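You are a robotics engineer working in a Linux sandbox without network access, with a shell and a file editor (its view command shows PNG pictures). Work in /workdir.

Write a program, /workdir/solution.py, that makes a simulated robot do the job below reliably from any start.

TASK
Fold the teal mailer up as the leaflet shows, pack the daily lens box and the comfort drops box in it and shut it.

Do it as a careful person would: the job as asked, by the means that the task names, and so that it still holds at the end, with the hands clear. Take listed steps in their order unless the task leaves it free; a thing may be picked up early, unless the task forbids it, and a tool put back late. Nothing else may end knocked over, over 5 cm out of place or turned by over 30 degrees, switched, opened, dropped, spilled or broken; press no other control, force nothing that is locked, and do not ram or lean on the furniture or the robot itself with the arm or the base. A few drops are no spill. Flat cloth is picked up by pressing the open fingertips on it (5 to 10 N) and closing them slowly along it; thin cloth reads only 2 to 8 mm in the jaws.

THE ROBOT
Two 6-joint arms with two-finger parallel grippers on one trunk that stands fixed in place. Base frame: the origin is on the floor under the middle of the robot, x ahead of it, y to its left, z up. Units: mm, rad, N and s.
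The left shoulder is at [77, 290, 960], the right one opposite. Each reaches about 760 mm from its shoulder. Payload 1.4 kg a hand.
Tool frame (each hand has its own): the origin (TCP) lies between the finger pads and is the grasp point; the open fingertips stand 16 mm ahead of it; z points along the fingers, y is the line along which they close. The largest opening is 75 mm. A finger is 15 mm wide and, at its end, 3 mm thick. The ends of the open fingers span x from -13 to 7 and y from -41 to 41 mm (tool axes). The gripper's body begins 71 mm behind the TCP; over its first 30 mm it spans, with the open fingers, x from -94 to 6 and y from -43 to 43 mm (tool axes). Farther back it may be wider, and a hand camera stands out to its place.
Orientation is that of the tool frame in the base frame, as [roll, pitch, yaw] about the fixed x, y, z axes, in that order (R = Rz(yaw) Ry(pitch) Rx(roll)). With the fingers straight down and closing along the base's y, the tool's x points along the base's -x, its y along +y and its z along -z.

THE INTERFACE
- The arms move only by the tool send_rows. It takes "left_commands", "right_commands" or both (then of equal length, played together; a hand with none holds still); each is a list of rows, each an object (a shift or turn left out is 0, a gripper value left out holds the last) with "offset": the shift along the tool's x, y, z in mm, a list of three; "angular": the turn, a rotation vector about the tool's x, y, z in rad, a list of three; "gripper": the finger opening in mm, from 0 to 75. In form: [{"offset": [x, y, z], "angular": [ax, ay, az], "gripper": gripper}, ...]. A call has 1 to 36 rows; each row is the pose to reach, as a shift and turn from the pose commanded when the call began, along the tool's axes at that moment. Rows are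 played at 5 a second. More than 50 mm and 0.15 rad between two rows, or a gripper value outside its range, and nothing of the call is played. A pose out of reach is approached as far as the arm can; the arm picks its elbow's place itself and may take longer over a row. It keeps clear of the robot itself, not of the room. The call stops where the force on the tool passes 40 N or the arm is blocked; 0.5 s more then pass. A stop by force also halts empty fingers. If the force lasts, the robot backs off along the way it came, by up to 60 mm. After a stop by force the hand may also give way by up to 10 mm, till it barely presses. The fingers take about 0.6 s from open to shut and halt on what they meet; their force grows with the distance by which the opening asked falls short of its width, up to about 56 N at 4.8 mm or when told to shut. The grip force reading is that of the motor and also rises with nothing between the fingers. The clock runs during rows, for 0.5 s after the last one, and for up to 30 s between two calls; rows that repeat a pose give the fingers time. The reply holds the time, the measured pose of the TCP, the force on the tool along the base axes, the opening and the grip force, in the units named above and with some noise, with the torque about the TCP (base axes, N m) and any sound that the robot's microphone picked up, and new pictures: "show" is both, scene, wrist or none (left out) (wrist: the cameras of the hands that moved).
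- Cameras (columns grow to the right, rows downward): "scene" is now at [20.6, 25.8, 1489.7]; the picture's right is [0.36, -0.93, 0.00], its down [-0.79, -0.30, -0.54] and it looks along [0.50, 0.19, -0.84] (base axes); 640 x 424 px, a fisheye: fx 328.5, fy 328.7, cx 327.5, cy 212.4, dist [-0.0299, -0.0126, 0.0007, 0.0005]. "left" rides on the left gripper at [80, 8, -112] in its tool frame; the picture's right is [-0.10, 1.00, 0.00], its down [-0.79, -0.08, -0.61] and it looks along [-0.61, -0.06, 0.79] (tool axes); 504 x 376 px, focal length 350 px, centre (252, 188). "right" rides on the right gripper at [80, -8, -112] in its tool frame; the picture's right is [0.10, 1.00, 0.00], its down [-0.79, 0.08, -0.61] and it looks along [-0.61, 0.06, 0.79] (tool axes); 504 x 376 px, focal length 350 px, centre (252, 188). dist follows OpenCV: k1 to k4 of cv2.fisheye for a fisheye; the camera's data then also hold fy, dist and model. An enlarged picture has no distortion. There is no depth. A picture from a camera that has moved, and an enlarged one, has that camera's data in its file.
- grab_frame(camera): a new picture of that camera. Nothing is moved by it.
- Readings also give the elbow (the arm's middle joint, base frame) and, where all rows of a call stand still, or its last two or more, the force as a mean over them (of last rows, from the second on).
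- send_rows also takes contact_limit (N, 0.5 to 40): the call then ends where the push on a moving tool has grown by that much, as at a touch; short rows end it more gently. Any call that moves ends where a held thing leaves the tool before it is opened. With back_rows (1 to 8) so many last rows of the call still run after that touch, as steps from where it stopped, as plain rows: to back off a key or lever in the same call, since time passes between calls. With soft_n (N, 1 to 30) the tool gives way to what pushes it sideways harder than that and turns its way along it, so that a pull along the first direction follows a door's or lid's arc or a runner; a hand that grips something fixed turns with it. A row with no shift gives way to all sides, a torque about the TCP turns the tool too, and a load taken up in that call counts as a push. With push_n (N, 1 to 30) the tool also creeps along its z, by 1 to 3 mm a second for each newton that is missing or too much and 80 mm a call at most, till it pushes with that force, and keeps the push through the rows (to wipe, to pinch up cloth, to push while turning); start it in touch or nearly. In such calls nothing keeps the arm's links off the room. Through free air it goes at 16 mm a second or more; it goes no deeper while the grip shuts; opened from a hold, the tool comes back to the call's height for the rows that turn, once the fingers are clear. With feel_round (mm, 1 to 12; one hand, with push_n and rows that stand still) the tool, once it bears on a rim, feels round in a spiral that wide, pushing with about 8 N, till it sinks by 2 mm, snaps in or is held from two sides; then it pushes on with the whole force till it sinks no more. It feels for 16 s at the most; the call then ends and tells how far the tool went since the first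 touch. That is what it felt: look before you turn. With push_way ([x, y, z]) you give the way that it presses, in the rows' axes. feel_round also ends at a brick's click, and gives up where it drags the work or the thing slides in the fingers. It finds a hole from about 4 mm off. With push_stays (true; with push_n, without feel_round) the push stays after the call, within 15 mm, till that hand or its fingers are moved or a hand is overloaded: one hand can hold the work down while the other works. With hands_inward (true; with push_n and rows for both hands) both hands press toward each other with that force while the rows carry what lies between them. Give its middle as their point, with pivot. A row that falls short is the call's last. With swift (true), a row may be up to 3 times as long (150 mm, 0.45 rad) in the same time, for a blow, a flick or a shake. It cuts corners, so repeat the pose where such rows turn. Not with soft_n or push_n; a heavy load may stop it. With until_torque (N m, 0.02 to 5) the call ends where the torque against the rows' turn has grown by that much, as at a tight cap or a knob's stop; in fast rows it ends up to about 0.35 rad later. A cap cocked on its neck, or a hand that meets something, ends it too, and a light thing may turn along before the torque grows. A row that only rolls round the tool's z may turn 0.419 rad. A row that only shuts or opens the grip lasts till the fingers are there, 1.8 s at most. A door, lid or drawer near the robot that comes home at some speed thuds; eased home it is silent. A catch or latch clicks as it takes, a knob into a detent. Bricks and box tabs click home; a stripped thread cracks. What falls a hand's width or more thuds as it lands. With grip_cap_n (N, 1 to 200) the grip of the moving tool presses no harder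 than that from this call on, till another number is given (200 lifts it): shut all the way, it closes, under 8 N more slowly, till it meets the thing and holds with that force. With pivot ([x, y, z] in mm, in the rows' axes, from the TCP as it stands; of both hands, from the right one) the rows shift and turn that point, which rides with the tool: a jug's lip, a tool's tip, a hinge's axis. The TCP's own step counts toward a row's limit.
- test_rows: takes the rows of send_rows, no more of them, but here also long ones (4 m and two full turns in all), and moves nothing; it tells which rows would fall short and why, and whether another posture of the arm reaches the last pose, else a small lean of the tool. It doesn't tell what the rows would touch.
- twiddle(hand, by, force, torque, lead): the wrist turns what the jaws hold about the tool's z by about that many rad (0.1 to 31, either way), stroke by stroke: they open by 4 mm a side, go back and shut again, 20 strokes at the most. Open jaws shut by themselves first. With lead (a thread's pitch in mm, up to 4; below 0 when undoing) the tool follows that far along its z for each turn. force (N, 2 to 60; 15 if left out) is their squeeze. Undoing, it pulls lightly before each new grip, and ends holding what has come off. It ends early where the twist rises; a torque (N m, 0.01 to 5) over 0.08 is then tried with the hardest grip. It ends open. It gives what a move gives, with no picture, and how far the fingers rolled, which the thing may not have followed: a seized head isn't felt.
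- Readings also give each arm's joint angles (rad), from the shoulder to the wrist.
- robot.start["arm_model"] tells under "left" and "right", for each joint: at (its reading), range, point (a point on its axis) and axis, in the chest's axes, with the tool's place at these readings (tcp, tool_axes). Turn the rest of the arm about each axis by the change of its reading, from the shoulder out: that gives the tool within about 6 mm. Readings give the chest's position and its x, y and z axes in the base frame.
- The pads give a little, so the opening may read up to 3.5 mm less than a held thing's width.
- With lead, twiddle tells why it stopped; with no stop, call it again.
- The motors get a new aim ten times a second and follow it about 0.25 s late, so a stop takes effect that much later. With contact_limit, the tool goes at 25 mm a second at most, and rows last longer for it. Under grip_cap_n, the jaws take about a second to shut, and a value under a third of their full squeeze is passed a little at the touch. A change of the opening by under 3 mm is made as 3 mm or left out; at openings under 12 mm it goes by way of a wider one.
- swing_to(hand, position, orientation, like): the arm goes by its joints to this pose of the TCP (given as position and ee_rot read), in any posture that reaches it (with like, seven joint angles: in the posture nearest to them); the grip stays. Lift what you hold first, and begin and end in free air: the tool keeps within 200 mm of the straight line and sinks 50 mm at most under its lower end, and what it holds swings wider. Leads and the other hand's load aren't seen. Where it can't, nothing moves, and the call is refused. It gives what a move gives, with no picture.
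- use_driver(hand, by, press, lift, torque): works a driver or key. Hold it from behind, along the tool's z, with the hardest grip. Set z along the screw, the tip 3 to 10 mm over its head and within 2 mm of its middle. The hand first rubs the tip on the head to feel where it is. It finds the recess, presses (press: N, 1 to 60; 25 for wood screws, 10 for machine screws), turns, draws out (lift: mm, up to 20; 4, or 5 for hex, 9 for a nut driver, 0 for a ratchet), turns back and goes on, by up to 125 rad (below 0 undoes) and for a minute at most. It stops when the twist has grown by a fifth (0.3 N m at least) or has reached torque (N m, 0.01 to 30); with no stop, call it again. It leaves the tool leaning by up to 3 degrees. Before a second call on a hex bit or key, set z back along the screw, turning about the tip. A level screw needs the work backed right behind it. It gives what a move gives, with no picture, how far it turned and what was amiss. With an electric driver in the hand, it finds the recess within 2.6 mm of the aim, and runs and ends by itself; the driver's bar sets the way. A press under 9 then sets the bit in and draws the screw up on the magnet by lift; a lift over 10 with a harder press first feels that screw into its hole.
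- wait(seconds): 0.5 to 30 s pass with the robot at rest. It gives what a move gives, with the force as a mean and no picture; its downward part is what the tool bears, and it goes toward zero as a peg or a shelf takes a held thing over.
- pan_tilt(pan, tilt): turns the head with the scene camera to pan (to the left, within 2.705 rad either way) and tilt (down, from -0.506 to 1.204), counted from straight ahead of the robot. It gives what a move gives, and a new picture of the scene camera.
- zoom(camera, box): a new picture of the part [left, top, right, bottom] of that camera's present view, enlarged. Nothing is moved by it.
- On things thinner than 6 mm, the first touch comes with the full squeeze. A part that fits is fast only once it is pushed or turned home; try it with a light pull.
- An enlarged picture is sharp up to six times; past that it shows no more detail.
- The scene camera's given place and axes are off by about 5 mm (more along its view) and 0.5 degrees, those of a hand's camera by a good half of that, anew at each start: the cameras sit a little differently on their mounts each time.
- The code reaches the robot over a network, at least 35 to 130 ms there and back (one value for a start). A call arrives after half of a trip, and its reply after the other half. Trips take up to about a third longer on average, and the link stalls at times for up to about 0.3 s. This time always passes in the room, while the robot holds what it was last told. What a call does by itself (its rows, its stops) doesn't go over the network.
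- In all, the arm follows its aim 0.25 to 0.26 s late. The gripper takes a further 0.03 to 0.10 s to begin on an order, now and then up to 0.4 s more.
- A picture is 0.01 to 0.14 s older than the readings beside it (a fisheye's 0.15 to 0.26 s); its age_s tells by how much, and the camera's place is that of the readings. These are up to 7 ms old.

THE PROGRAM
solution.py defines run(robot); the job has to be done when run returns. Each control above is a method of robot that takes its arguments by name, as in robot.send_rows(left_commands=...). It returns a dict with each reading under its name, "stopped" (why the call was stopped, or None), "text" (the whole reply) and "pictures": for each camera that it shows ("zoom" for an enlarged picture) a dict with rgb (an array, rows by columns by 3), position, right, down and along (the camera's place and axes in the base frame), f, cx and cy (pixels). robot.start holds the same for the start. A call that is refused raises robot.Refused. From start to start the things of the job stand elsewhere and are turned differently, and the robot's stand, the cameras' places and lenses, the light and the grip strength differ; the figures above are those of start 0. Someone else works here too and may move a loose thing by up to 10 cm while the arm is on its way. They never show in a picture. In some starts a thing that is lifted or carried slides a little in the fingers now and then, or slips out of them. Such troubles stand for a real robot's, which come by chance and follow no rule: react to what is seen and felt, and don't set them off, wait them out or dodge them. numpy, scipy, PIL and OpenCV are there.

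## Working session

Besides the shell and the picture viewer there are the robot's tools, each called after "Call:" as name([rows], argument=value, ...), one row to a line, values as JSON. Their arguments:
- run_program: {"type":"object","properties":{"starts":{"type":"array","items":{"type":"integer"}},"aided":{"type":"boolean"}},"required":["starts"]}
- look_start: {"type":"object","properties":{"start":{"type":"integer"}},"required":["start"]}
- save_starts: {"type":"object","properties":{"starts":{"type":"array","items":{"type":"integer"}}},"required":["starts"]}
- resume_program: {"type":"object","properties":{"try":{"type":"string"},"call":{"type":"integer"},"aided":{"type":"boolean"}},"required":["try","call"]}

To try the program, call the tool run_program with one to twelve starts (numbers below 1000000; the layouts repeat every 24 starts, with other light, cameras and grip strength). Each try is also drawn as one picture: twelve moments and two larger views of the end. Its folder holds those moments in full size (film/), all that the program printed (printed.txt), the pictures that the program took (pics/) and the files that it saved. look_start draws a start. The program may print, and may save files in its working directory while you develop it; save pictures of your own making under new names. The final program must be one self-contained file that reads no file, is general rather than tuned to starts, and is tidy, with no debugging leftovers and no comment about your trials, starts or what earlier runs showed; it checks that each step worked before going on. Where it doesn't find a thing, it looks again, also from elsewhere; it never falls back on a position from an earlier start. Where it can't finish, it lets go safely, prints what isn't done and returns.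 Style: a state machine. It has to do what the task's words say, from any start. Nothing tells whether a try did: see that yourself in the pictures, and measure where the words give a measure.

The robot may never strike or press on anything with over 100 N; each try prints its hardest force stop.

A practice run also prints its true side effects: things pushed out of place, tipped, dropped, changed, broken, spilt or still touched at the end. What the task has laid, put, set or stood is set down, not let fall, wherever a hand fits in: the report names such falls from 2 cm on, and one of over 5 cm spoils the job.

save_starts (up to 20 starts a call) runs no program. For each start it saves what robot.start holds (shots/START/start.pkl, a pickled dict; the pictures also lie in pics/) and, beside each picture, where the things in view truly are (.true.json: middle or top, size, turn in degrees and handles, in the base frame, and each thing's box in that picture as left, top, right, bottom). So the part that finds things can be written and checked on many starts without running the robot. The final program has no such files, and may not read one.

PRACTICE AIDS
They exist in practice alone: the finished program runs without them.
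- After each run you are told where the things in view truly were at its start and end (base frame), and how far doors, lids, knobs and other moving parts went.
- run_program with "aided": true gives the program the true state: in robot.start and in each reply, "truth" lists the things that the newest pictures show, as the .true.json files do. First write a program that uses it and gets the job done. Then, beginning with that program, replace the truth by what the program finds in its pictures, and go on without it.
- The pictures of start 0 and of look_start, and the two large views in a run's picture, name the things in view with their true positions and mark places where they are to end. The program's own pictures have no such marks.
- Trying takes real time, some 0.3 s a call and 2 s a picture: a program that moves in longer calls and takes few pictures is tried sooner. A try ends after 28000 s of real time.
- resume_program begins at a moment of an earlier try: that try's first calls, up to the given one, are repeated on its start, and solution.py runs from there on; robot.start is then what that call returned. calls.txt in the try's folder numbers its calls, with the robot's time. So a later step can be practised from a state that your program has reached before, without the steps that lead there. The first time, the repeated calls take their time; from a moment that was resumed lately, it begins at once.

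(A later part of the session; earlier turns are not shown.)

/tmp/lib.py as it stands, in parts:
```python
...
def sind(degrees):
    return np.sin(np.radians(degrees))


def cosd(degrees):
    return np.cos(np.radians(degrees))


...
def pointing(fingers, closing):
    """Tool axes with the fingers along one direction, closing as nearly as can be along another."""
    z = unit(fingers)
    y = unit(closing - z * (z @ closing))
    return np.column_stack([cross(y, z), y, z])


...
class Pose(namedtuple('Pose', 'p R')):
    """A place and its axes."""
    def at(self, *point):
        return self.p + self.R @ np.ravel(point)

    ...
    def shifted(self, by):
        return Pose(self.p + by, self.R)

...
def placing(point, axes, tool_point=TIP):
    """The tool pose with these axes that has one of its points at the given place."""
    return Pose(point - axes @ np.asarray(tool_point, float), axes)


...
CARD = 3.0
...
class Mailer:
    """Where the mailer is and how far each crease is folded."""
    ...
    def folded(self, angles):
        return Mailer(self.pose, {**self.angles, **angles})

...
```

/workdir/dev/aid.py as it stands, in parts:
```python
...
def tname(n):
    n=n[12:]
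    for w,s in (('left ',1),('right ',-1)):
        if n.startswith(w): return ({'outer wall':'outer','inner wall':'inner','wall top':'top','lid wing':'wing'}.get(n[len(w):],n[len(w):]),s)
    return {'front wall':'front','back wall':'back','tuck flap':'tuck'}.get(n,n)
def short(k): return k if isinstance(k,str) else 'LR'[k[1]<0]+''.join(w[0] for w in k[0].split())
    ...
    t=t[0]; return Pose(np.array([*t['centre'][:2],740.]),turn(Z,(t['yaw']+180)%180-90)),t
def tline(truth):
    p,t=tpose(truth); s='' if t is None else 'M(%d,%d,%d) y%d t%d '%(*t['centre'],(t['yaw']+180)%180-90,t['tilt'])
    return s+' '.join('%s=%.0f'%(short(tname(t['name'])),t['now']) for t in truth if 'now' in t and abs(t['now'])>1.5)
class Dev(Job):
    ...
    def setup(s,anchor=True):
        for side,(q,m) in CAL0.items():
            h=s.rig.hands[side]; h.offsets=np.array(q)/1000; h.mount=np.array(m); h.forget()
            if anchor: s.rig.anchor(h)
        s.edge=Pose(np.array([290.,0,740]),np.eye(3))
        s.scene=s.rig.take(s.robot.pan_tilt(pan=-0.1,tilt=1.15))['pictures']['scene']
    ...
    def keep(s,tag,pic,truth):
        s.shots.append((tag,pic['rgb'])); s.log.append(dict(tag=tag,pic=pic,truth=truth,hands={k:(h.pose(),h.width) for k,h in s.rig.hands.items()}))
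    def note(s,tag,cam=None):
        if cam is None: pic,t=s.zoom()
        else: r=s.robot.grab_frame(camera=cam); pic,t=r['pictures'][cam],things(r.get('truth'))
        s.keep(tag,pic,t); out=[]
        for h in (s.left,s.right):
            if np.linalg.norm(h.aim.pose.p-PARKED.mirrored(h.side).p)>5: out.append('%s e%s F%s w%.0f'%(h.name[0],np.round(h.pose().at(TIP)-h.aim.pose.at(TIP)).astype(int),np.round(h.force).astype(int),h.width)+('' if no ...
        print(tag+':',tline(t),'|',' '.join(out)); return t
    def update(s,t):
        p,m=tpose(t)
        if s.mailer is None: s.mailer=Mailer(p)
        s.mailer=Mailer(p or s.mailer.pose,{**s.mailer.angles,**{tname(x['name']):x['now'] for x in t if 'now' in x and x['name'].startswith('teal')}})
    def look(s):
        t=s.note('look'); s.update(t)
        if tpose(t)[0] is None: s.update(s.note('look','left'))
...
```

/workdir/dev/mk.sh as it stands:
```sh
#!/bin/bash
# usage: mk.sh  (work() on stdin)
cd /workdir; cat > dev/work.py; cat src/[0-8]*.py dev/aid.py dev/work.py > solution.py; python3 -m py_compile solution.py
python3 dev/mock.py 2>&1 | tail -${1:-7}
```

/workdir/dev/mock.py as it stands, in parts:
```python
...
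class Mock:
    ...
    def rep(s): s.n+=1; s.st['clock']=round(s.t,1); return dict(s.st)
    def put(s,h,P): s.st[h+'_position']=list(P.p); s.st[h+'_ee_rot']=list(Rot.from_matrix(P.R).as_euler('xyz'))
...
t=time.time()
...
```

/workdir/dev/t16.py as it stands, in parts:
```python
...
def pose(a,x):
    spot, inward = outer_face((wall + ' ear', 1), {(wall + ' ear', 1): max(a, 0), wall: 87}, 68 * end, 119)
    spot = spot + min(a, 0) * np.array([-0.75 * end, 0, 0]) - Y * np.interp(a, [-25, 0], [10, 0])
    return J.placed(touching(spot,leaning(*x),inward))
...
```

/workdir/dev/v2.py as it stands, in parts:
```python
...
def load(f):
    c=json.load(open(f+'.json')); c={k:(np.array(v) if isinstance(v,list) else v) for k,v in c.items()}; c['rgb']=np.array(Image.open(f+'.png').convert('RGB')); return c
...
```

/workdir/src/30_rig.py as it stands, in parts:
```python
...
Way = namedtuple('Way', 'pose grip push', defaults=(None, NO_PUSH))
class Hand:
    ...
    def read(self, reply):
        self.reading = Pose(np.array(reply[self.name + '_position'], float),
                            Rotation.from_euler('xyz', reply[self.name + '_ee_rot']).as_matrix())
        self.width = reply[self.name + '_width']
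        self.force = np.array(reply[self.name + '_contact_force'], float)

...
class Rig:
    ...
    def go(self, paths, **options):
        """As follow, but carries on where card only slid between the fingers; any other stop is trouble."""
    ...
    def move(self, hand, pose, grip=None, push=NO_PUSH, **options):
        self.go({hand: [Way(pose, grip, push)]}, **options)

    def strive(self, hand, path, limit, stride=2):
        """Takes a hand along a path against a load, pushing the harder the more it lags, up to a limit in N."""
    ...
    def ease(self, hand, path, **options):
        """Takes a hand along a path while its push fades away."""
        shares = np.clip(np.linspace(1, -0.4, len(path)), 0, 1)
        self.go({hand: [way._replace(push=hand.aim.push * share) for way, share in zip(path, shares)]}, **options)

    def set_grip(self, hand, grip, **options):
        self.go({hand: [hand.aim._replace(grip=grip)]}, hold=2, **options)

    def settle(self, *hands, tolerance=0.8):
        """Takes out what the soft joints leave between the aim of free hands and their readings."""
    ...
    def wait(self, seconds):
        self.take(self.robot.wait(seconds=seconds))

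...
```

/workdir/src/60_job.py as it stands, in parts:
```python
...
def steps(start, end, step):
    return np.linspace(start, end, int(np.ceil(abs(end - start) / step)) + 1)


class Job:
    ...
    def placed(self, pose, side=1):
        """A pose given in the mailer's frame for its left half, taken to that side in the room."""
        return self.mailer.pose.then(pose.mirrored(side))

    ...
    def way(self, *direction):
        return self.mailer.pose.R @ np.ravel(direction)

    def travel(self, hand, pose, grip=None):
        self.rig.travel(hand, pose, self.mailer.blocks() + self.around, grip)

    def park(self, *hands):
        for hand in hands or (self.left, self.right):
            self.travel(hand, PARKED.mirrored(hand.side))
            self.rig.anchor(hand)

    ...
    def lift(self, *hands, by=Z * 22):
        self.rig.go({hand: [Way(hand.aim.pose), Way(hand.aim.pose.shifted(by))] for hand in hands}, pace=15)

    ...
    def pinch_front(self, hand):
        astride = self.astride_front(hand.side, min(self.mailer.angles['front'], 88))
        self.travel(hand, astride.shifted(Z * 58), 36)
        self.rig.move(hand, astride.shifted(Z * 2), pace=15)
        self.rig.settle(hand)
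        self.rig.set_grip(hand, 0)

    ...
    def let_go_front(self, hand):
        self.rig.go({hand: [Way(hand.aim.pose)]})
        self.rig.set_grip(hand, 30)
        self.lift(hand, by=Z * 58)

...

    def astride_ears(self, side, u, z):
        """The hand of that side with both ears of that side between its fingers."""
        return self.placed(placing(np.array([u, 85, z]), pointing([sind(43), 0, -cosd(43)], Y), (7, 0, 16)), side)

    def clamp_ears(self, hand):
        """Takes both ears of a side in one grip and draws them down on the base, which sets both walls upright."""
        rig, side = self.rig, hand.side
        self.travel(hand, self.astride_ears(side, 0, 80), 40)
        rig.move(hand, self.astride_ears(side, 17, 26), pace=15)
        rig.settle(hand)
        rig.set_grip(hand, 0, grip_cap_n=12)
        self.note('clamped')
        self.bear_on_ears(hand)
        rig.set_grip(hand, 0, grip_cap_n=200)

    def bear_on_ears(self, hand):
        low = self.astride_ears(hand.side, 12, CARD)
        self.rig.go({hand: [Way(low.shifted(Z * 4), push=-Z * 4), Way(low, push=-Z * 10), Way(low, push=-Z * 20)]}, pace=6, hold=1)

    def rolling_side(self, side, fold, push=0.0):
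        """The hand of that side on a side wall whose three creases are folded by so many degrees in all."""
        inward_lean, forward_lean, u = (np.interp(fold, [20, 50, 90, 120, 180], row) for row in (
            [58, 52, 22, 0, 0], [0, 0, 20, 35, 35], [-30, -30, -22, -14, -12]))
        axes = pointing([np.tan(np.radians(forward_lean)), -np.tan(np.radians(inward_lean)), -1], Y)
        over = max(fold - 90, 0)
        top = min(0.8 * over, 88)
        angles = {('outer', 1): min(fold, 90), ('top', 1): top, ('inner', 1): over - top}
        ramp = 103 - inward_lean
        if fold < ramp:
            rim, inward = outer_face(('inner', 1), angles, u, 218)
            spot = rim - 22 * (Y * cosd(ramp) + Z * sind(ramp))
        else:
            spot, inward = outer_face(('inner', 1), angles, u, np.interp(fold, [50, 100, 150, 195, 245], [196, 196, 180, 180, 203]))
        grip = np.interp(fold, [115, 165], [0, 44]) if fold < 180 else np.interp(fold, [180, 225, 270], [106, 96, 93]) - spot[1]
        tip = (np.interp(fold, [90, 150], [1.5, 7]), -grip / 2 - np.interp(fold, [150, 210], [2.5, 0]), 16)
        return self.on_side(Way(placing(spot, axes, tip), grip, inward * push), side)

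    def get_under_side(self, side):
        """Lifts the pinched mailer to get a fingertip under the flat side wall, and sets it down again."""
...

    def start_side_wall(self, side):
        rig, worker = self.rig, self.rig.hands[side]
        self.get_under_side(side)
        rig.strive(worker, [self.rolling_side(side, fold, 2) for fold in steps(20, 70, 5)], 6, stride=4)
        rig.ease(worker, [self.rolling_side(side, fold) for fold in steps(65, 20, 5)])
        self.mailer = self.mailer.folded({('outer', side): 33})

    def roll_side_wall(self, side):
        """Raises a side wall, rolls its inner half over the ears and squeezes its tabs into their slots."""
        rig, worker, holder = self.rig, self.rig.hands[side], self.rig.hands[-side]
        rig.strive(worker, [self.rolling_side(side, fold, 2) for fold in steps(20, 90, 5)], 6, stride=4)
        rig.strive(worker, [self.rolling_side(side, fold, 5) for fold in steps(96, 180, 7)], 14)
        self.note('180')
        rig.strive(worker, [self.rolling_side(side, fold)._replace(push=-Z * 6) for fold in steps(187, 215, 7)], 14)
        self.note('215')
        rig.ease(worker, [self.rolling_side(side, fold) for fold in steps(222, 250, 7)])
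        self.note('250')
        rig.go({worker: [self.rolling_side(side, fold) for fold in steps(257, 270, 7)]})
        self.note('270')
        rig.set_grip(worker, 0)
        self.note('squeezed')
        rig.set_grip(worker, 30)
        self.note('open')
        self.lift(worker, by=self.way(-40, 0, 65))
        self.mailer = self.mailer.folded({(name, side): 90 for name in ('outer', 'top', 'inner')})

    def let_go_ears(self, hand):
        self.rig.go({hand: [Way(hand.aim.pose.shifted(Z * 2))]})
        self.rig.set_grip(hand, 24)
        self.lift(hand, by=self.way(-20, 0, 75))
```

Call:
resume_program(try="runs/027_start0", call=372, aided=true)

```text
start 0: the program ran to its end; ended at 483 s after 129 calls; force stops 0; side effects: none; picture: runs/036_start0/film.png
truly, at the start (base frame, mm): teal mailer middle [461.0, -58.0, 741.0], turned -86.0 degrees; daily lens box middle [450.0, 282.0, 750.0], turned 140.0 degrees; teal mailer inside top [465.0, -57.0, 743.0], turned -86.0 degrees; comfort drops box middle [468.0, -362.0, 749.0], turned -164.0 degrees; teal mailer left front ear middle [370.0, 45.0, 741.0], turned to -0.0 degrees (shut 90.0, open 0.0); teal mailer left inner wall middle [448.0, 131.0, 741.0], turned to 0.0 degrees (shut 90.0, open 0.0); teal mailer left wall top middle [450.0, 97.0, 741.0], turned to 0.0 degrees (shut 90.0, open 0.0); teal mailer left outer wall middle [453.0, 62.0, 741.0], turned to -0.0 degrees (shut 90.0, open 0.0); teal mailer front wall middle [376.0, -63.0, 741.0], turned to 0.0 degrees (shut 90.0, open 0.0); teal mailer left back ear middle [537.0, 56.0, 741.0], turned to 0.0 degrees (shut 90.0, open 0.0); mailing box middle [617.0, -518.0, 770.0], turned 155.0 degrees; teal mailer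 back wall middle [546.0, -52.0, 741.0], turned to -0.0 degrees (shut 90.0, open 0.0); teal mailer right front ear middle [384.0, -172.0, 741.0], turned to -0.0 degrees (shut 90.0, open 0.0); teal mailer left lid wing middle [623.0, 53.0, 741.0], turned to 0.0 degrees (shut 90.0, open 0.0); teal mailer right inner wall middle [473.0, -246.0, 741.0], turned to 0.0 degrees (shut 90.0, open 0.0); teal mailer right outer wall middle [469.0, -177.0, 741.0], turned to -0.0 degrees (shut 90.0, open 0.0)
truly, at the end (base frame, mm): teal mailer middle [397.0, -7.0, 741.0], turned -91.0 degrees; daily lens box middle [450.0, 282.0, 750.0], turned 140.0 degrees; teal mailer inside top [401.0, -7.0, 743.0], turned -91.0 degrees; comfort drops box middle [468.0, -362.0, 749.0], turned -164.0 degrees; teal mailer right inner wall middle [393.0, -196.0, 742.0], turned to 0.2 degrees (shut 90.0, open 0.0); teal mailer left inner wall middle [400.0, 153.0, 801.0], turned to 45.7 degrees (shut 90.0, open 0.0); teal mailer right wall top middle [394.0, -161.0, 742.0], turned to -0.2 degrees (shut 90.0, open 0.0); teal mailer left wall top middle [400.0, 142.0, 770.0], turned to 4.0 degrees (shut 90.0, open 0.0); teal mailer right lid wing middle [471.0, -108.0, 855.0], turned to 0.0 degrees (shut 90.0, open 0.0); teal mailer right outer wall middle [394.0, -126.0, 742.0], turned to 0.1 degrees (shut 90.0, open 0.0); teal mailer right front ear middle [360.0, -91.0, 775.0], turned to 90.3 degrees (shut 90.0, open 0.0); teal mailer left outer wall middle [399.0, 111.0, 755.0], turned to 24.7 degrees (shut 90.0, open 0.0); teal mailer left lid wing middle [474.0, 92.0, 855.0], turned to 4.1 degrees (shut 90.0, open 0.0); teal mailer left front ear middle [363.0, 80.0, 775.0], turned to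 89.0 degrees (shut 90.0, open 0.0); teal mailer right back ear middle [431.0, -95.0, 776.0], turned to 83.3 degrees (shut 90.0, open 0.0); mailing box middle [617.0, -518.0, 770.0], turned 155.0 degrees
truly, parts that move: teal mailer left front ear turns from 90 (shut) to 0 (open) degrees: -0 at the start, -0 to 105.4 on the way, 89 at the end; teal mailer left inner wall turns from 90 (shut) to 0 (open) degrees: 0 at the start, 0 to 77.3 on the way, 45.7 at the end; teal mailer left wall top turns from 90 (shut) to 0 (open) degrees: 0 at the start, 0 to 17.7 on the way, 4 at the end; teal mailer left outer wall turns from 90 (shut) to 0 (open) degrees: -0 at the start, -0 to 66.6 on the way, 24.7 at the end; teal mailer front wall turns from 90 (shut) to 0 (open) degrees: 0 at the start, 0 to 86.7 on the way, 80.6 at the end; teal mailer left back ear turns from 90 (shut) to 0 (open) degrees: 0 at the start, 0 to 87.6 on the way, 82 at the end; teal mailer back wall turns from 90 (shut) to 0 (open) degrees: -0 at the start, -0 to 92.6 on the way, 79.1 at the end; teal mailer right front ear turns from 90 (shut) to 0 (open) degrees: -0 at the start, -0 to 92.6 on the way, 90.3 at the end
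look: M(383,-1,741) y0 t0 Rfe=90 Lfe=89 Lw=4 Rbe=83 Lbe=82 | 
under: M(375,-1,807) y0 t19 Rfe=90 front=53 Rbe=83 Lfe=89 Lbe=82 back=68 | l e[ 0  0 -1] F[ 3  1 -2] w0 r e[-3  0  0] F[ 1  1 -2] w2
look: M(385,2,741) y0 t0 Rfe=90 front=82 Lo=30 Lfe=89 Rbe=83 Lbe=82 back=68 | l e[-1  1 -1] F[1 0 0] w0 r e[2 3 2] F[ 0  0 -2] w30
clamped: M(387,4,742) y-1 t0 Rbe=89 Rfe=90 Lo=30 back=68 front=82 Lfe=89 | l e[-1  1 -1] F[ 1  1 -1] w0 r e[3 3 1] F[-3 -3  2] w3
look: M(399,7,745) y-3 t2 Rbe=87 Rfe=87 Ro=2 Lo=27 back=93 front=80 Lfe=89 | l e[-1  1 -1] F[1 0 0] w0 r e[2 6 2] F[ 2 -1 22] w2 P[  0   0 -20]
180: M(397,-22,741) y-3 t0 Rbe=92 Rfe=92 Li=46 Lfe=89 Lt=4 Lo=29 Lw=4 Lbe=87 back=92 front=81 | l e[ 3 -4 -2] F[ 2  0 -1] w46 P[ 3 -1 -4] r e[ -1 -17  -1] F[  0 -12  32] w3 P[  0   0 -20]
215: M(397,-22,741) y-3 t0 Rbe=92 Rfe=92 Lfe=97 Li=46 Lo=29 Lt=4 Lbe=88 Lw=4 back=92 front=81 | l e[ 1 -1 -1] F[ 1 -1  1] w44 P[ 1 -1 -3] r e[ -1 -17  -1] F[  1 -12  31] w3 P[  0   0 -20]
250: M(397,-22,741) y-3 t0 Lo=29 Rbe=92 Rfe=92 Lfe=104 Lt=4 Lbe=88 Li=46 Lw=4 back=92 front=81 | l e[2 2 0] F[0 0 2] w31 r e[ -2 -17  -1] F[  1 -12  31] w3 P[  0   0 -20]
270: M(397,-22,741) y-3 t0 Lo=26 Rbe=92 Rfe=92 Lfe=89 Lt=4 Li=46 Lbe=88 back=92 front=81 Lw=4 | l e[ 1  1 -1] F[ 1 -2  2] w14 r e[ -2 -17  -1] F[  2 -12  31] w3 P[  0   0 -20]
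squeezed: M(397,-22,741) y-3 t0 Lo=26 Rbe=92 Lt=4 Rfe=93 Lfe=89 Li=46 Lbe=87 back=92 front=81 Lw=4 | l e[ 0  3 -2] F[ 2 -2  0] w0 r e[ -2 -17  -1] F[  0 -13  31] w3 P[  0   0 -20]
open: M(397,-22,741) y-3 t0 Lo=20 Rbe=92 Rfe=93 Lfe=94 Lt=4 Li=46 Lbe=87 back=92 front=81 Lw=4 | l e[ 1  2 -1] F[ 0  0 -1] w30 r e[ -2 -17  -1] F[  0 -13  31] w3 P[  0   0 -20]
look: M(397,-7,741) y-1 t0 Li=46 Lt=4 Rfe=90 Lo=25 Lw=4 Lfe=89 Rbe=83 |
```

View /workdir/runs/036_start0/sheet.png

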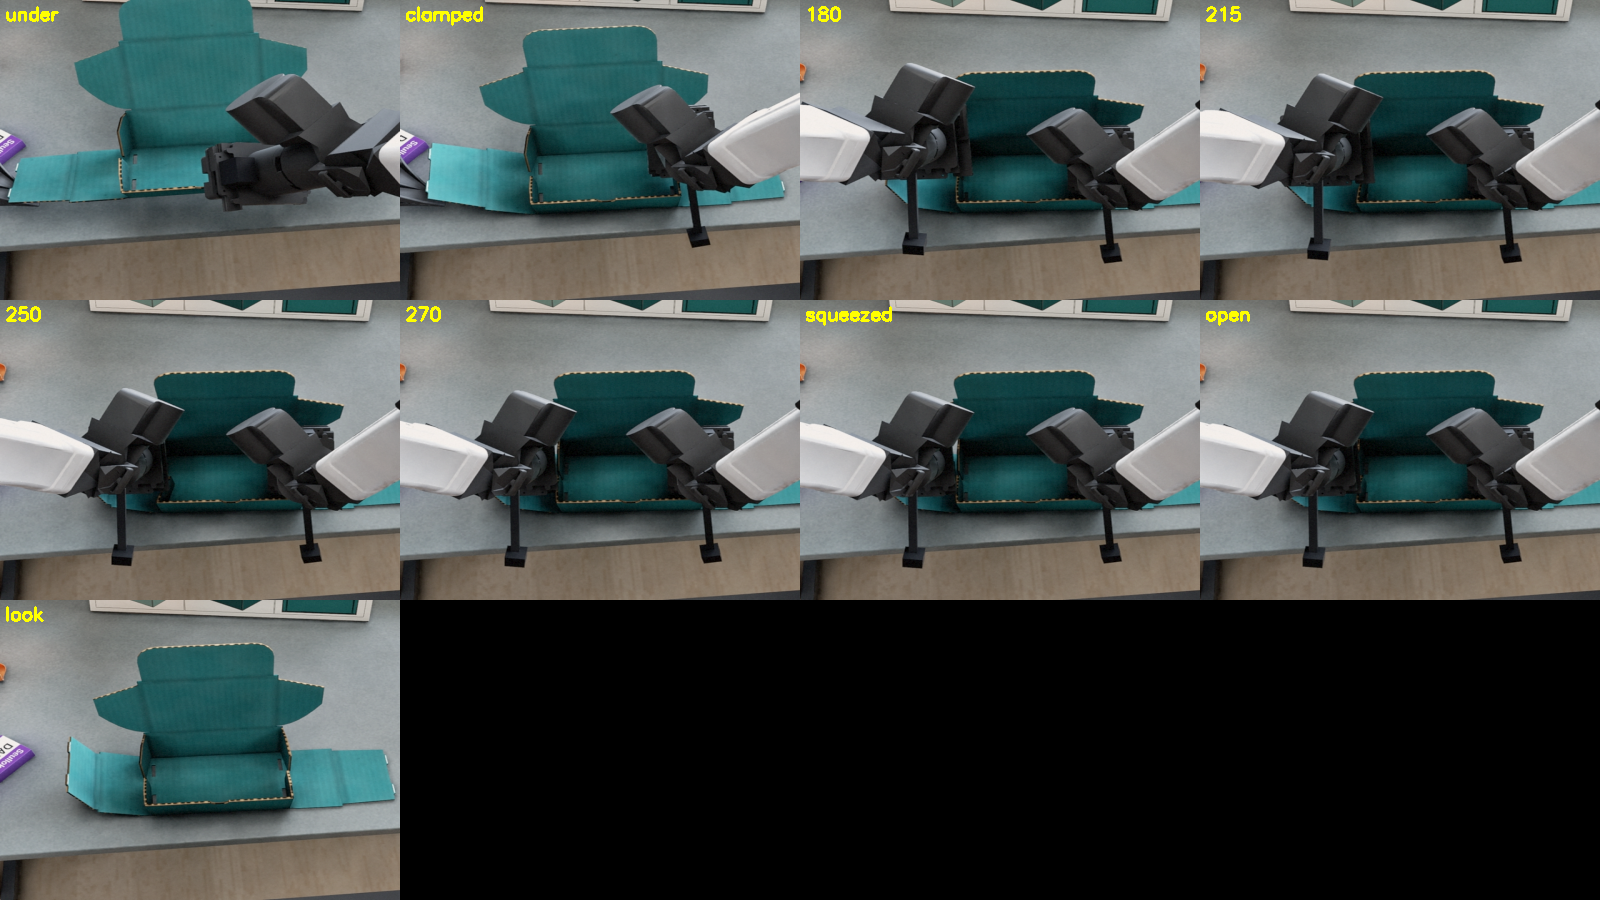

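```bash
cd /workdir; awk '$1>372' runs/036_start0/calls.txt | grep -n "zoom" | head; ls runs/036_start0/film
```

```text
4:376 386.8 s zoom
23:395 405.7 s zoom
42:414 421.1 s zoom
55:427 434.1 s zoom
60:432 438.2 s zoom
91:463 455.9 s zoom
102:474 461.6 s zoom
105:477 463.4 s zoom
108:480 464.9 s zoom
111:483 466.5 s zoom
00_383s.png
01_387s.png
02_387s.png
03_408s.png
04_408s.png
05_430s.png
06_430s.png
07_453s.png
08_453s.png
09_478s.png
10_478s.png
11_483s.png
```

```bash
cd /workdir; python3 - <<'EOF'
p='src/60_job.py'; s=open(p).read()
s=s.replace("steps(20, 70, 5)], 6, stride=4)","steps(20, 92, 5)], 6, stride=4)\n        rig.wait(3)").replace("steps(65, 20, 5)","steps(87, 35, 5)").replace("('outer', side): 33","('outer', side): 50")
s=s.replace("for fold in steps(20, 90, 5)], 6, stride=4)","for fold in steps(35, 90, 5)], 6, stride=4)\n        self.note('90')")
open(p,'w').write(s)
EOF
dev/mk.sh <<'EOF'
MOCK=((380,0),0,{'back':70,'front':70})
def work(d):
    d.setup(); d.half=70; d.look(); d.mailer.angles.update(back=68,front=71)
    d.pinch_front(d.right); d.start_side_wall(1); d.let_go_front(d.right); d.look(); d.clamp_ears(d.right); d.look()
    d.roll_side_wall(1); d.let_go_ears(d.right); d.park(); d.look()
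EOF
```

```text
mock ok 129 calls 76 s; cpu 0.9
```

Call:
resume_program(try="runs/027_start0", call=372, aided=true)

```text
start 0: the program ran to its end; ended at 453 s after 81 calls; force stops 1, the hardest at 48 N; side effects: order mailer right front ear is still touched; order mailer right back ear is still touched; order mailer left inner is still touched; picture: runs/037_start0/film.png
truly, at the start (base frame, mm): teal mailer middle [461.0, -58.0, 741.0], turned -86.0 degrees; daily lens box middle [450.0, 282.0, 750.0], turned 140.0 degrees; teal mailer inside top [465.0, -57.0, 743.0], turned -86.0 degrees; comfort drops box middle [468.0, -362.0, 749.0], turned -164.0 degrees; teal mailer left front ear middle [370.0, 45.0, 741.0], turned to -0.0 degrees (shut 90.0, open 0.0); teal mailer left inner wall middle [448.0, 131.0, 741.0], turned to 0.0 degrees (shut 90.0, open 0.0); teal mailer left wall top middle [450.0, 97.0, 741.0], turned to 0.0 degrees (shut 90.0, open 0.0); teal mailer left outer wall middle [453.0, 62.0, 741.0], turned to -0.0 degrees (shut 90.0, open 0.0); teal mailer front wall middle [376.0, -63.0, 741.0], turned to 0.0 degrees (shut 90.0, open 0.0); teal mailer left back ear middle [537.0, 56.0, 741.0], turned to 0.0 degrees (shut 90.0, open 0.0); mailing box middle [617.0, -518.0, 770.0], turned 155.0 degrees; teal mailer back wall middle [546.0, -52.0, 741.0], turned to -0.0 degrees (shut 90.0, open 0.0); teal mailer right front ear middle [384.0, -172.0, 741.0], turned to -0.0 degrees (shut 90.0, open 0.0); teal mailer left lid wing middle [623.0, 53.0, 741.0], turned to 0.0 degrees (shut 90.0, open 0.0); teal mailer right inner wall middle [473.0, -246.0, 741.0], turned to 0.0 degrees (shut 90.0, open 0.0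); teal mailer right outer wall middle [469.0, -177.0, 741.0], turned to -0.0 degrees (shut 90.0, open 0.0)
truly, at the end (base frame, mm): teal mailer middle [392.0, -6.0, 743.0], turned -92.0 degrees; daily lens box middle [450.0, 282.0, 750.0], turned 140.0 degrees; teal mailer inside top [396.0, -6.0, 745.0], turned -92.0 degrees; teal mailer right front ear middle [357.0, -91.0, 773.0], turned to 87.9 degrees (shut 90.0, open 0.0); teal mailer right back ear middle [418.0, -93.0, 771.0], turned to 88.2 degrees (shut 90.0, open 0.0); teal mailer right outer wall middle [388.0, -126.0, 742.0], turned to 1.2 degrees (shut 90.0, open 0.0); teal mailer left inner wall middle [396.0, 120.0, 838.0], turned to 9.1 degrees (shut 90.0, open 0.0); teal mailer left wall top middle [396.0, 113.0, 804.0], turned to 6.2 degrees (shut 90.0, open 0.0); teal mailer right wall top middle [387.0, -160.0, 742.0], turned to -0.2 degrees (shut 90.0, open 0.0); teal mailer left lid wing middle [446.0, 90.0, 861.0], turned to 4.5 degrees (shut 90.0, open 0.0); teal mailer left outer wall middle [395.0, 97.0, 773.0], turned to 61.5 degrees (shut 90.0, open 0.0); teal mailer left front ear middle [362.0, 80.0, 776.0], turned to 88.9 degrees (shut 90.0, open 0.0); teal mailer front wall middle [336.0, -4.0, 774.0], turned to 86.2 degrees (shut 90.0, open 0.0); teal mailer back wall middle [445.0, -8.0, 775.0], turned to 91.4 degrees (shut 90.0, open 0.0); teal mailer right inner wall middle [385.0, -195.0, 742.0], turned to 0.2 degrees (shut 90.0, open 0.0); teal mailer right lid wing middle [441.0, -110.0, 857.0], turned to 0.0 degrees (shut 90.0, open 0.0)
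truly, parts that move: teal mailer left front ear turns from 90 (shut) to 0 (open) degrees: -0 at the start, -0 to 89.1 on the way, 88.9 at the end; teal mailer left inner wall turns from 90 (shut) to 0 (open) degrees: 0 at the start, 0 to 15.9 on the way, 9.1 at the end; teal mailer left wall top turns from 90 (shut) to 0 (open) degrees: 0 at the start, 0 to 12.8 on the way, 6.2 at the end; teal mailer left outer wall turns from 90 (shut) to 0 (open) degrees: -0 at the start, -0 to 85.4 on the way, 61.5 at the end; teal mailer front wall turns from 90 (shut) to 0 (open) degrees: 0 at the start, 0 to 87.2 on the way, 86.2 at the end; teal mailer left back ear turns from 90 (shut) to 0 (open) degrees: 0 at the start, 0 to 87.4 on the way, 81.9 at the end; teal mailer back wall turns from 90 (shut) to 0 (open) degrees: -0 at the start, -0 to 91.4 on the way, 91.4 at the end; teal mailer right front ear turns from 90 (shut) to 0 (open) degrees: -0 at the start, -0 to 90.3 on the way, 87.9 at the end
look: M(383,-1,741) y0 t0 Rfe=90 Lfe=89 Lw=4 Rbe=83 Lbe=82 | 
under: M(375,-1,807) y0 t19 Rfe=90 front=53 Rbe=83 Lfe=89 Lbe=82 back=68 | l e[ 0  0 -1] F[ 3  1 -2] w0 r e[-3 -1  0] F[ 0  1 -3] w2
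look: M(382,-1,741) y0 t0 Rfe=90 front=82 Lo=45 Lfe=89 Rbe=83 Lbe=82 back=68 | l e[1 0 0] F[-2 -1  2] w0 r e[4 1 2] F[ 0  1 -2] w30
clamped: M(382,0,742) y0 t0 Rbe=89 Rfe=90 Lo=45 back=68 front=82 Lfe=89 | l e[1 0 0] F[-1 -1  0] w0 r e[1 0 1] F[1 2 0] w3
look: M(392,2,743) y-2 t1 Rbe=88 Rfe=88 Lo=43 front=86 back=91 Lfe=89 | l e[1 0 0] F[-1  0  1] w0 r e[-1  5 -2] F[ 1 -1 29] w2 P[  0   0 -20]
90: M(393,1,746) y-3 t3 Rbe=86 Rfe=86 Li=14 Ro=3 Lt=13 Lw=5 Lo=56 Lfe=89 front=86 back=91 | l e[ 1 33 -8] F[ 5 17  2] w0 P[ 0 -6 -2] r e[-2  3 -2] F[ -1 -11  33] w2 P[  0   0 -20]
STOP stopped in row 2 (right hand): the force on the tool passed its limit 
ERR [('work', 964), ('roll_side_wall', 865), ('strive', 432), ('go', 420)] Trouble('a move was stopped: stopped in row 2 (right hand): the force on the tool passed its limit at 48 N (the readings are from after the stop); the commanded pose is now the measured one')
err: M(392,-6,743) y-2 t1 Rfe=88 Rbe=88 Li=9 Lt=6 Lw=4 Lo=62 Lfe=89 front=86 back=91 | l e[0 0 0] F[ 2  0 -1] w2 r e[0 0 0] F[-4 -3 21] w2
```

```bash
cd /workdir; python3 - <<'EOF'
p='src/60_job.py'; s=open(p).read()
a=s.index("    def astride_ears"); b=s.index("    def rolling_side")
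s=s[:a]+'''    def astride_ears(self, side, u, z):
        """The hand of that side with both ears of that side between its fingers."""
        return self.placed(placing(np.array([u, 85, z]), pointing([sind(43), 0, -cosd(43)], Y), (7, 0, 16)), side)

    def clamp_ears(self, hand):
        """Takes both ears of a side in one grip and draws them down on the base, which sets both walls upright."""
        rig, side = self.rig, hand.side
        swing = 0.45 * max(92 - self.mailer.angles['back'], 0)
        self.travel(hand, self.astride_ears(side, -5, 80), 40)
        rig.move(hand, self.astride_ears(side, 8 + swing, 26), pace=15)
        rig.settle(hand)
        rig.set_grip(hand, 0, grip_cap_n=12)
        low = self.astride_ears(side, 8, CARD)
        rig.go({hand: [Way(low.shifted(Z * 4), push=-Z * 4), Way(low, push=-Z * 9), Way(low, push=-Z * 14)]}, pace=6, hold=1)
        rig.set_grip(hand, 0, grip_cap_n=200)

    def let_go_ears(self, hand):
        self.rig.go({hand: [Way(hand.aim.pose.shifted(Z * 2))]})
        self.rig.set_grip(hand, 24)
        self.lift(hand, by=self.way(-20, 0, 75))

'''+s[b:]
a=s.index("    def start_side_wall")
s=s[:a]+'''    def roll_side_wall(self, side, first):
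        """Raises a side wall, rolls its inner half over the ears and squeezes its tabs into their slots."""
        rig, worker, holder = self.rig, self.rig.hands[side], self.rig.hands[-side]
        self.get_under_side(side)
        self.look()
        rig.strive(worker, [self.rolling_side(side, fold, 2) for fold in steps(20, 90, 5)], 6, stride=4)
        rig.strive(worker, [self.rolling_side(side, fold, 5) for fold in steps(96, 180, 7)], 14)
        self.note('180')
        if first:
            self.let_go_front(holder)
            self.look()
            self.clamp_ears(holder)
            self.look()
        rig.strive(worker, [self.rolling_side(side, fold)._replace(push=-Z * 6) for fold in steps(187, 215, 7)], 14)
        self.note('215')
        rig.ease(worker, [self.rolling_side(side, fold) for fold in steps(222, 250, 7)])
        self.note('250')
        rig.go({worker: [self.rolling_side(side, fold) for fold in steps(257, 270, 7)]})
        self.note('270')
        rig.set_grip(worker, 0)
        self.note('squeezed')
        rig.set_grip(worker, 30)
        self.note('open')
        self.lift(worker, by=self.way(-40, 0, 65))
        self.mailer = self.mailer.folded({(name, side): 90 for name in ('outer', 'top', 'inner')})
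        (self.let_go_ears if first else self.let_go_front)(holder)
        self.park()
'''
open(p,'w').write(s)
EOF
dev/mk.sh <<'EOF'
MOCK=((380,0),0,{'back':70,'front':70})
def work(d):
    d.setup(); d.half=70; d.look(); d.mailer.angles.update(back=68,front=71)
    d.pinch_front(d.right); d.roll_side_wall(1,True); d.look()
EOF
```

```text
mock ok 116 calls 68 s; cpu 0.7
```

Call:
resume_program(try="runs/027_start0", call=372, aided=true)

```text
start 0: the program ran to its end; ended at 473 s after 115 calls; force stops 0; side effects: none; picture: runs/038_start0/film.png
truly, at the start (base frame, mm): teal mailer middle [461.0, -58.0, 741.0], turned -86.0 degrees; daily lens box middle [450.0, 282.0, 750.0], turned 140.0 degrees; teal mailer inside top [465.0, -57.0, 743.0], turned -86.0 degrees; comfort drops box middle [468.0, -362.0, 749.0], turned -164.0 degrees; teal mailer left front ear middle [370.0, 45.0, 741.0], turned to -0.0 degrees (shut 90.0, open 0.0); teal mailer left inner wall middle [448.0, 131.0, 741.0], turned to 0.0 degrees (shut 90.0, open 0.0); teal mailer left wall top middle [450.0, 97.0, 741.0], turned to 0.0 degrees (shut 90.0, open 0.0); teal mailer left outer wall middle [453.0, 62.0, 741.0], turned to -0.0 degrees (shut 90.0, open 0.0); teal mailer front wall middle [376.0, -63.0, 741.0], turned to 0.0 degrees (shut 90.0, open 0.0); teal mailer left back ear middle [537.0, 56.0, 741.0], turned to 0.0 degrees (shut 90.0, open 0.0); mailing box middle [617.0, -518.0, 770.0], turned 155.0 degrees; teal mailer back wall middle [546.0, -52.0, 741.0], turned to -0.0 degrees (shut 90.0, open 0.0); teal mailer right front ear middle [384.0, -172.0, 741.0], turned to -0.0 degrees (shut 90.0, open 0.0); teal mailer left lid wing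 middle [623.0, 53.0, 741.0], turned to 0.0 degrees (shut 90.0, open 0.0); teal mailer right inner wall middle [473.0, -246.0, 741.0], turned to 0.0 degrees (shut 90.0, open 0.0); teal mailer right outer wall middle [469.0, -177.0, 741.0], turned to -0.0 degrees (shut 90.0, open 0.0)
truly, at the end (base frame, mm): teal mailer middle [377.0, -3.0, 741.0], turned -90.0 degrees; daily lens box middle [450.0, 282.0, 750.0], turned 140.0 degrees; teal mailer inside top [381.0, -3.0, 743.0], turned -90.0 degrees; comfort drops box middle [468.0, -362.0, 749.0], turned -164.0 degrees; teal mailer right inner wall middle [377.0, -192.0, 742.0], turned to 0.2 degrees (shut 90.0, open 0.0); teal mailer left wall top middle [377.0, 124.0, 794.0], turned to 50.3 degrees (shut 90.0, open 0.0); teal mailer right wall top middle [377.0, -158.0, 742.0], turned to -0.2 degrees (shut 90.0, open 0.0); teal mailer right lid wing middle [450.0, -103.0, 856.0], turned to 0.0 degrees (shut 90.0, open 0.0); teal mailer left inner wall middle [377.0, 93.0, 806.0], turned to 62.1 degrees (shut 90.0, open 0.0); teal mailer left lid wing middle [448.0, 97.0, 856.0], turned to 4.0 degrees (shut 90.0, open 0.0); teal mailer right outer wall middle [377.0, -123.0, 742.0], turned to 0.2 degrees (shut 90.0, open 0.0); teal mailer left outer wall middle [377.0, 105.0, 766.0], turned to 51.7 degrees (shut 90.0, open 0.0); teal mailer right front ear middle [342.0, -92.0, 775.0], turned to 81.2 degrees (shut 90.0, open 0.0); teal mailer left front ear middle [342.0, 82.0, 775.0], turned to 89.0 degrees (shut 90.0, open 0.0); teal mailer right back ear middle [413.0, -91.0, 775.0], turned to 83.2 degrees (shut 90.0, open 0.0); teal mailer left back ear middle [413.0, 85.0, 775.0], turned to 82.0 degrees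 (shut 90.0, open 0.0)
truly, parts that move: teal mailer left front ear turns from 90 (shut) to 0 (open) degrees: -0 at the start, -0 to 91.7 on the way, 89 at the end; teal mailer left inner wall turns from 90 (shut) to 0 (open) degrees: 0 at the start, 0 to 111.3 on the way, 62.1 at the end; teal mailer left wall top turns from 90 (shut) to 0 (open) degrees: 0 at the start, 0 to 87.8 on the way, 50.3 at the end; teal mailer left outer wall turns from 90 (shut) to 0 (open) degrees: -0 at the start, -0 to 90.5 on the way, 51.7 at the end; teal mailer front wall turns from 90 (shut) to 0 (open) degrees: 0 at the start, 0 to 87.4 on the way, 81.8 at the end; teal mailer left back ear turns from 90 (shut) to 0 (open) degrees: 0 at the start, 0 to 101.3 on the way, 82 at the end; teal mailer back wall turns from 90 (shut) to 0 (open) degrees: -0 at the start, -0 to 83.1 on the way, 80.3 at the end; teal mailer right front ear turns from 90 (shut) to 0 (open) degrees: -0 at the start, -0 to 90.3 on the way, 81.2 at the end
look: M(383,-1,741) y0 t0 Rfe=90 Lfe=89 Lw=4 Rbe=83 Lbe=82 | 
under: M(374,0,807) y1 t19 Rfe=90 front=53 Rbe=83 Lfe=89 Lbe=82 back=68 | l e[-1  0 -1] F[ 2  2 -3] w0 r e[-3  0  0] F[ 0  0 -3] w2
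look: M(378,-3,742) y0 t0 Li=6 Rfe=90 front=87 Lt=7 Lo=13 Rbe=83 Lfe=89 back=68 Lbe=82 | l e[ 2  0 -3] F[ 3  2 -3] w0 r e[-3 -3 -2] F[-2 -2 29] w2 P[  0   0 -20]
180: M(378,-3,741) y0 t0 Lt=69 Rfe=90 Li=23 front=87 Lfe=90 Lo=90 Lbe=101 Rbe=83 Lw=4 back=68 | l e[-2  3 -2] F[-2  4  5] w46 P[ 1 -1 -4] r e[-3 -3 -2] F[-2 -2 30] w2 P[  0   0 -20]
look: M(379,-4,741) y1 t0 Lt=70 Li=21 Lfe=90 Lo=90 Lbe=101 Rfe=90 front=87 Lw=4 Rbe=83 back=68 | l e[-2 -1 -2] F[-1  3  4] w46 P[ 1 -1 -4] r e[2 0 3] F[ 0  1 -2] w30
look: M(378,-5,741) y0 t0 Lt=70 Rbe=89 Rfe=90 Li=20 Lfe=92 Lo=90 Lbe=91 Lw=4 back=82 | l e[-1 -4 -2] F[1 1 4] w46 P[ 1 -1 -4] r e[3 3 3] F[ 5 -4 20] w3 P[  0   0 -14]
215: M(378,-5,742) y0 t0 Lt=86 Rbe=90 Li=38 Lfe=89 Lo=90 Rfe=90 Lbe=89 front=85 back=83 Lw=4 | l e[ 0 -3 -1] F[0 1 1] w44 P[-1  1 -1] r e[2 3 3] F[ 5 -2 22] w3 P[  0   0 -14]
250: M(378,-5,742) y0 t0 Li=65 Lfe=89 Lo=89 Lt=88 Rbe=90 Rfe=90 Lbe=89 front=85 back=83 | l e[ 3 -4  2] F[-1 -1  3] w30 r e[2 3 3] F[ 5 -2 23] w3 P[  0   0 -14]
STOP stopped in row 3 (left hand): the held thing left the tool; the comman
270: M(378,-5,741) y0 t0 Li=107 Lo=90 Lfe=90 Lt=70 Rbe=89 Rfe=90 Lbe=90 front=85 back=83 | l e[ 2 -1  1] F[ 1 -1  1] w14 r e[ 0  1 -2] F[ 1 -7 31] w3 P[  0   0 -14]
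squeezed: M(378,-5,741) y0 t0 Li=111 Lo=90 Lfe=90 Lt=69 Rbe=89 Rfe=90 Lbe=90 front=85 back=83 | l e[ 2 -1  1] F[-1 -1  3] w8 r e[ 0  1 -2] F[ 2 -5 32] w3 P[  0   0 -14]
open: M(378,-5,741) y0 t0 Lo=89 Lfe=89 Li=97 Rbe=89 Lt=69 Rfe=90 Lbe=89 front=85 back=83 | l e[ 2 -1  1] F[ 0 -1  1] w31 r e[ 0  2 -2] F[ 1 -6 31] w3 P[  0   0 -14]
look: M(377,-3,741) y0 t0 Lt=50 Li=62 Lw=4 Lo=52 Rfe=81 Lfe=89 Rbe=83 Lbe=82 |
```

```bash
cd /workdir; python3 - <<'EOF'
p='dev/aid.py'; s=open(p).read()
s=s.replace("hands={k:(h.pose(),h.width) for k,h in s.rig.hands.items()}))","""hands={k:(h.pose(),h.width) for k,h in s.rig.hands.items()},
        state={k:(tuple(h.command),(tuple(h.aim.pose),h.aim.grip,h.aim.push),h.trim,h.slack,h.grip,h.offsets,h.mount) for k,h in s.rig.hands.items()},
        mailer=None if s.mailer is None else (tuple(s.mailer.pose),dict(s.mailer.angles)),clock=s.rig.reply.get('clock'),scene={k:v for k,v in s.scene.items() if k!='rgb'}))
    def restore(s,run,tag,i=-1):
        x=[x for x in pickle.load(open('/workdir/runs/%s/log.pkl'%run,'rb')) if x['tag']==tag][i]; s.edge=Pose(np.array([290.,0,740]),np.eye(3)); s.scene=x['scene']
        for k,(c,a,*r) in x['state'].items():
            h=s.rig.hands[k]; h.command=Pose(*c); h.aim=Way(Pose(*a[0]),*a[1:]); h.trim,h.slack,h.grip,h.offsets,h.mount=r
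            if type(s.robot).__name__=='Mock': s.robot.put(h.name,h.command); h.read(s.robot.rep())
        s.mailer=Mailer(Pose(*x['mailer'][0]),x['mailer'][1])""")
s=s.replace("""' '.join('%s=%.0f'%(short(tname(t['name'])),t['now']) for t in truth if 'now' in t and abs(t['now'])>1.5)""",
"""' '.join(sorted('%s=%.*f'%(short(tname(t['name'])),DIGITS,t['now']) for t in truth if 'now' in t and abs(t['now'])>1.5 and not any(w in t['name'] for w in QUIET)))""")
s=s.replace("def tline(truth):","DIGITS=0; QUIET=[]\ndef tline(truth):")
open(p,'w').write(s)
EOF
cat > dev/at.py <<'EOF'
# call number of a note: python3 dev/at.py RUN tag [i]
import sys,pickle
L=pickle.load(open(f'/workdir/runs/{sys.argv[1]}/log.pkl','rb')); x=[x for x in L if x['tag']==sys.argv[2]][int((sys.argv+[-1])[3])]
C=[l.split() for l in open(f'/workdir/runs/{sys.argv[1]}/calls.txt') if l[0].isdigit()]
print(x['clock'],[c[0]+':'+c[3]+'@'+c[1] for c in C if -0.3<float(c[1])-x['clock']<0.5])
EOF
dev/mk.sh <<'EOF'
MOCK=((380,0),0,{'back':70,'front':70}); DIGITS=1; QUIET=['ear','wing']
def work(d):
    d.setup(); d.half=70; d.look(); d.mailer.angles.update(back=68,front=71)
    d.pinch_front(d.right); self=d; side=1; rig=d.rig; worker,holder=d.left,d.right
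    self.get_under_side(side); self.look()
    rig.strive(worker, [self.rolling_side(side, fold, 2) for fold in steps(20, 90, 5)], 6, stride=4)
    rig.strive(worker, [self.rolling_side(side, fold, 5) for fold in steps(96, 180, 7)], 14)
    self.let_go_front(holder); self.look(); self.clamp_ears(holder); self.look()
    rig.strive(worker, [self.rolling_side(side, fold)._replace(push=-Z * 6) for fold in steps(187, 215, 7)], 14)
    rig.ease(worker, [self.rolling_side(side, fold) for fold in steps(222, 250, 7)])
    self.note('250')
    rig.go({worker:[Way(self.rolling_side(side,270).pose,worker.grip)]},pace=3); self.note('moved')
    for cap in (7,12,17,23,30,40):
        rig.set_grip(worker,0,grip_cap_n=cap); rig.wait(1); self.note('cap%d'%cap)
        if cap in (17,30):
            up=worker.aim
            rig.go({worker:[Way(up.pose.shifted(-Z*5),0,-Z*12)]},pace=1.5,hold=2); self.note('down')
            rig.go({worker:[Way(worker.aim.pose,0)]})
    rig.set_grip(worker,30,grip_cap_n=200); self.note('open')
EOF
```

```text
mock ok 131 calls 68 s; cpu 0.8
```

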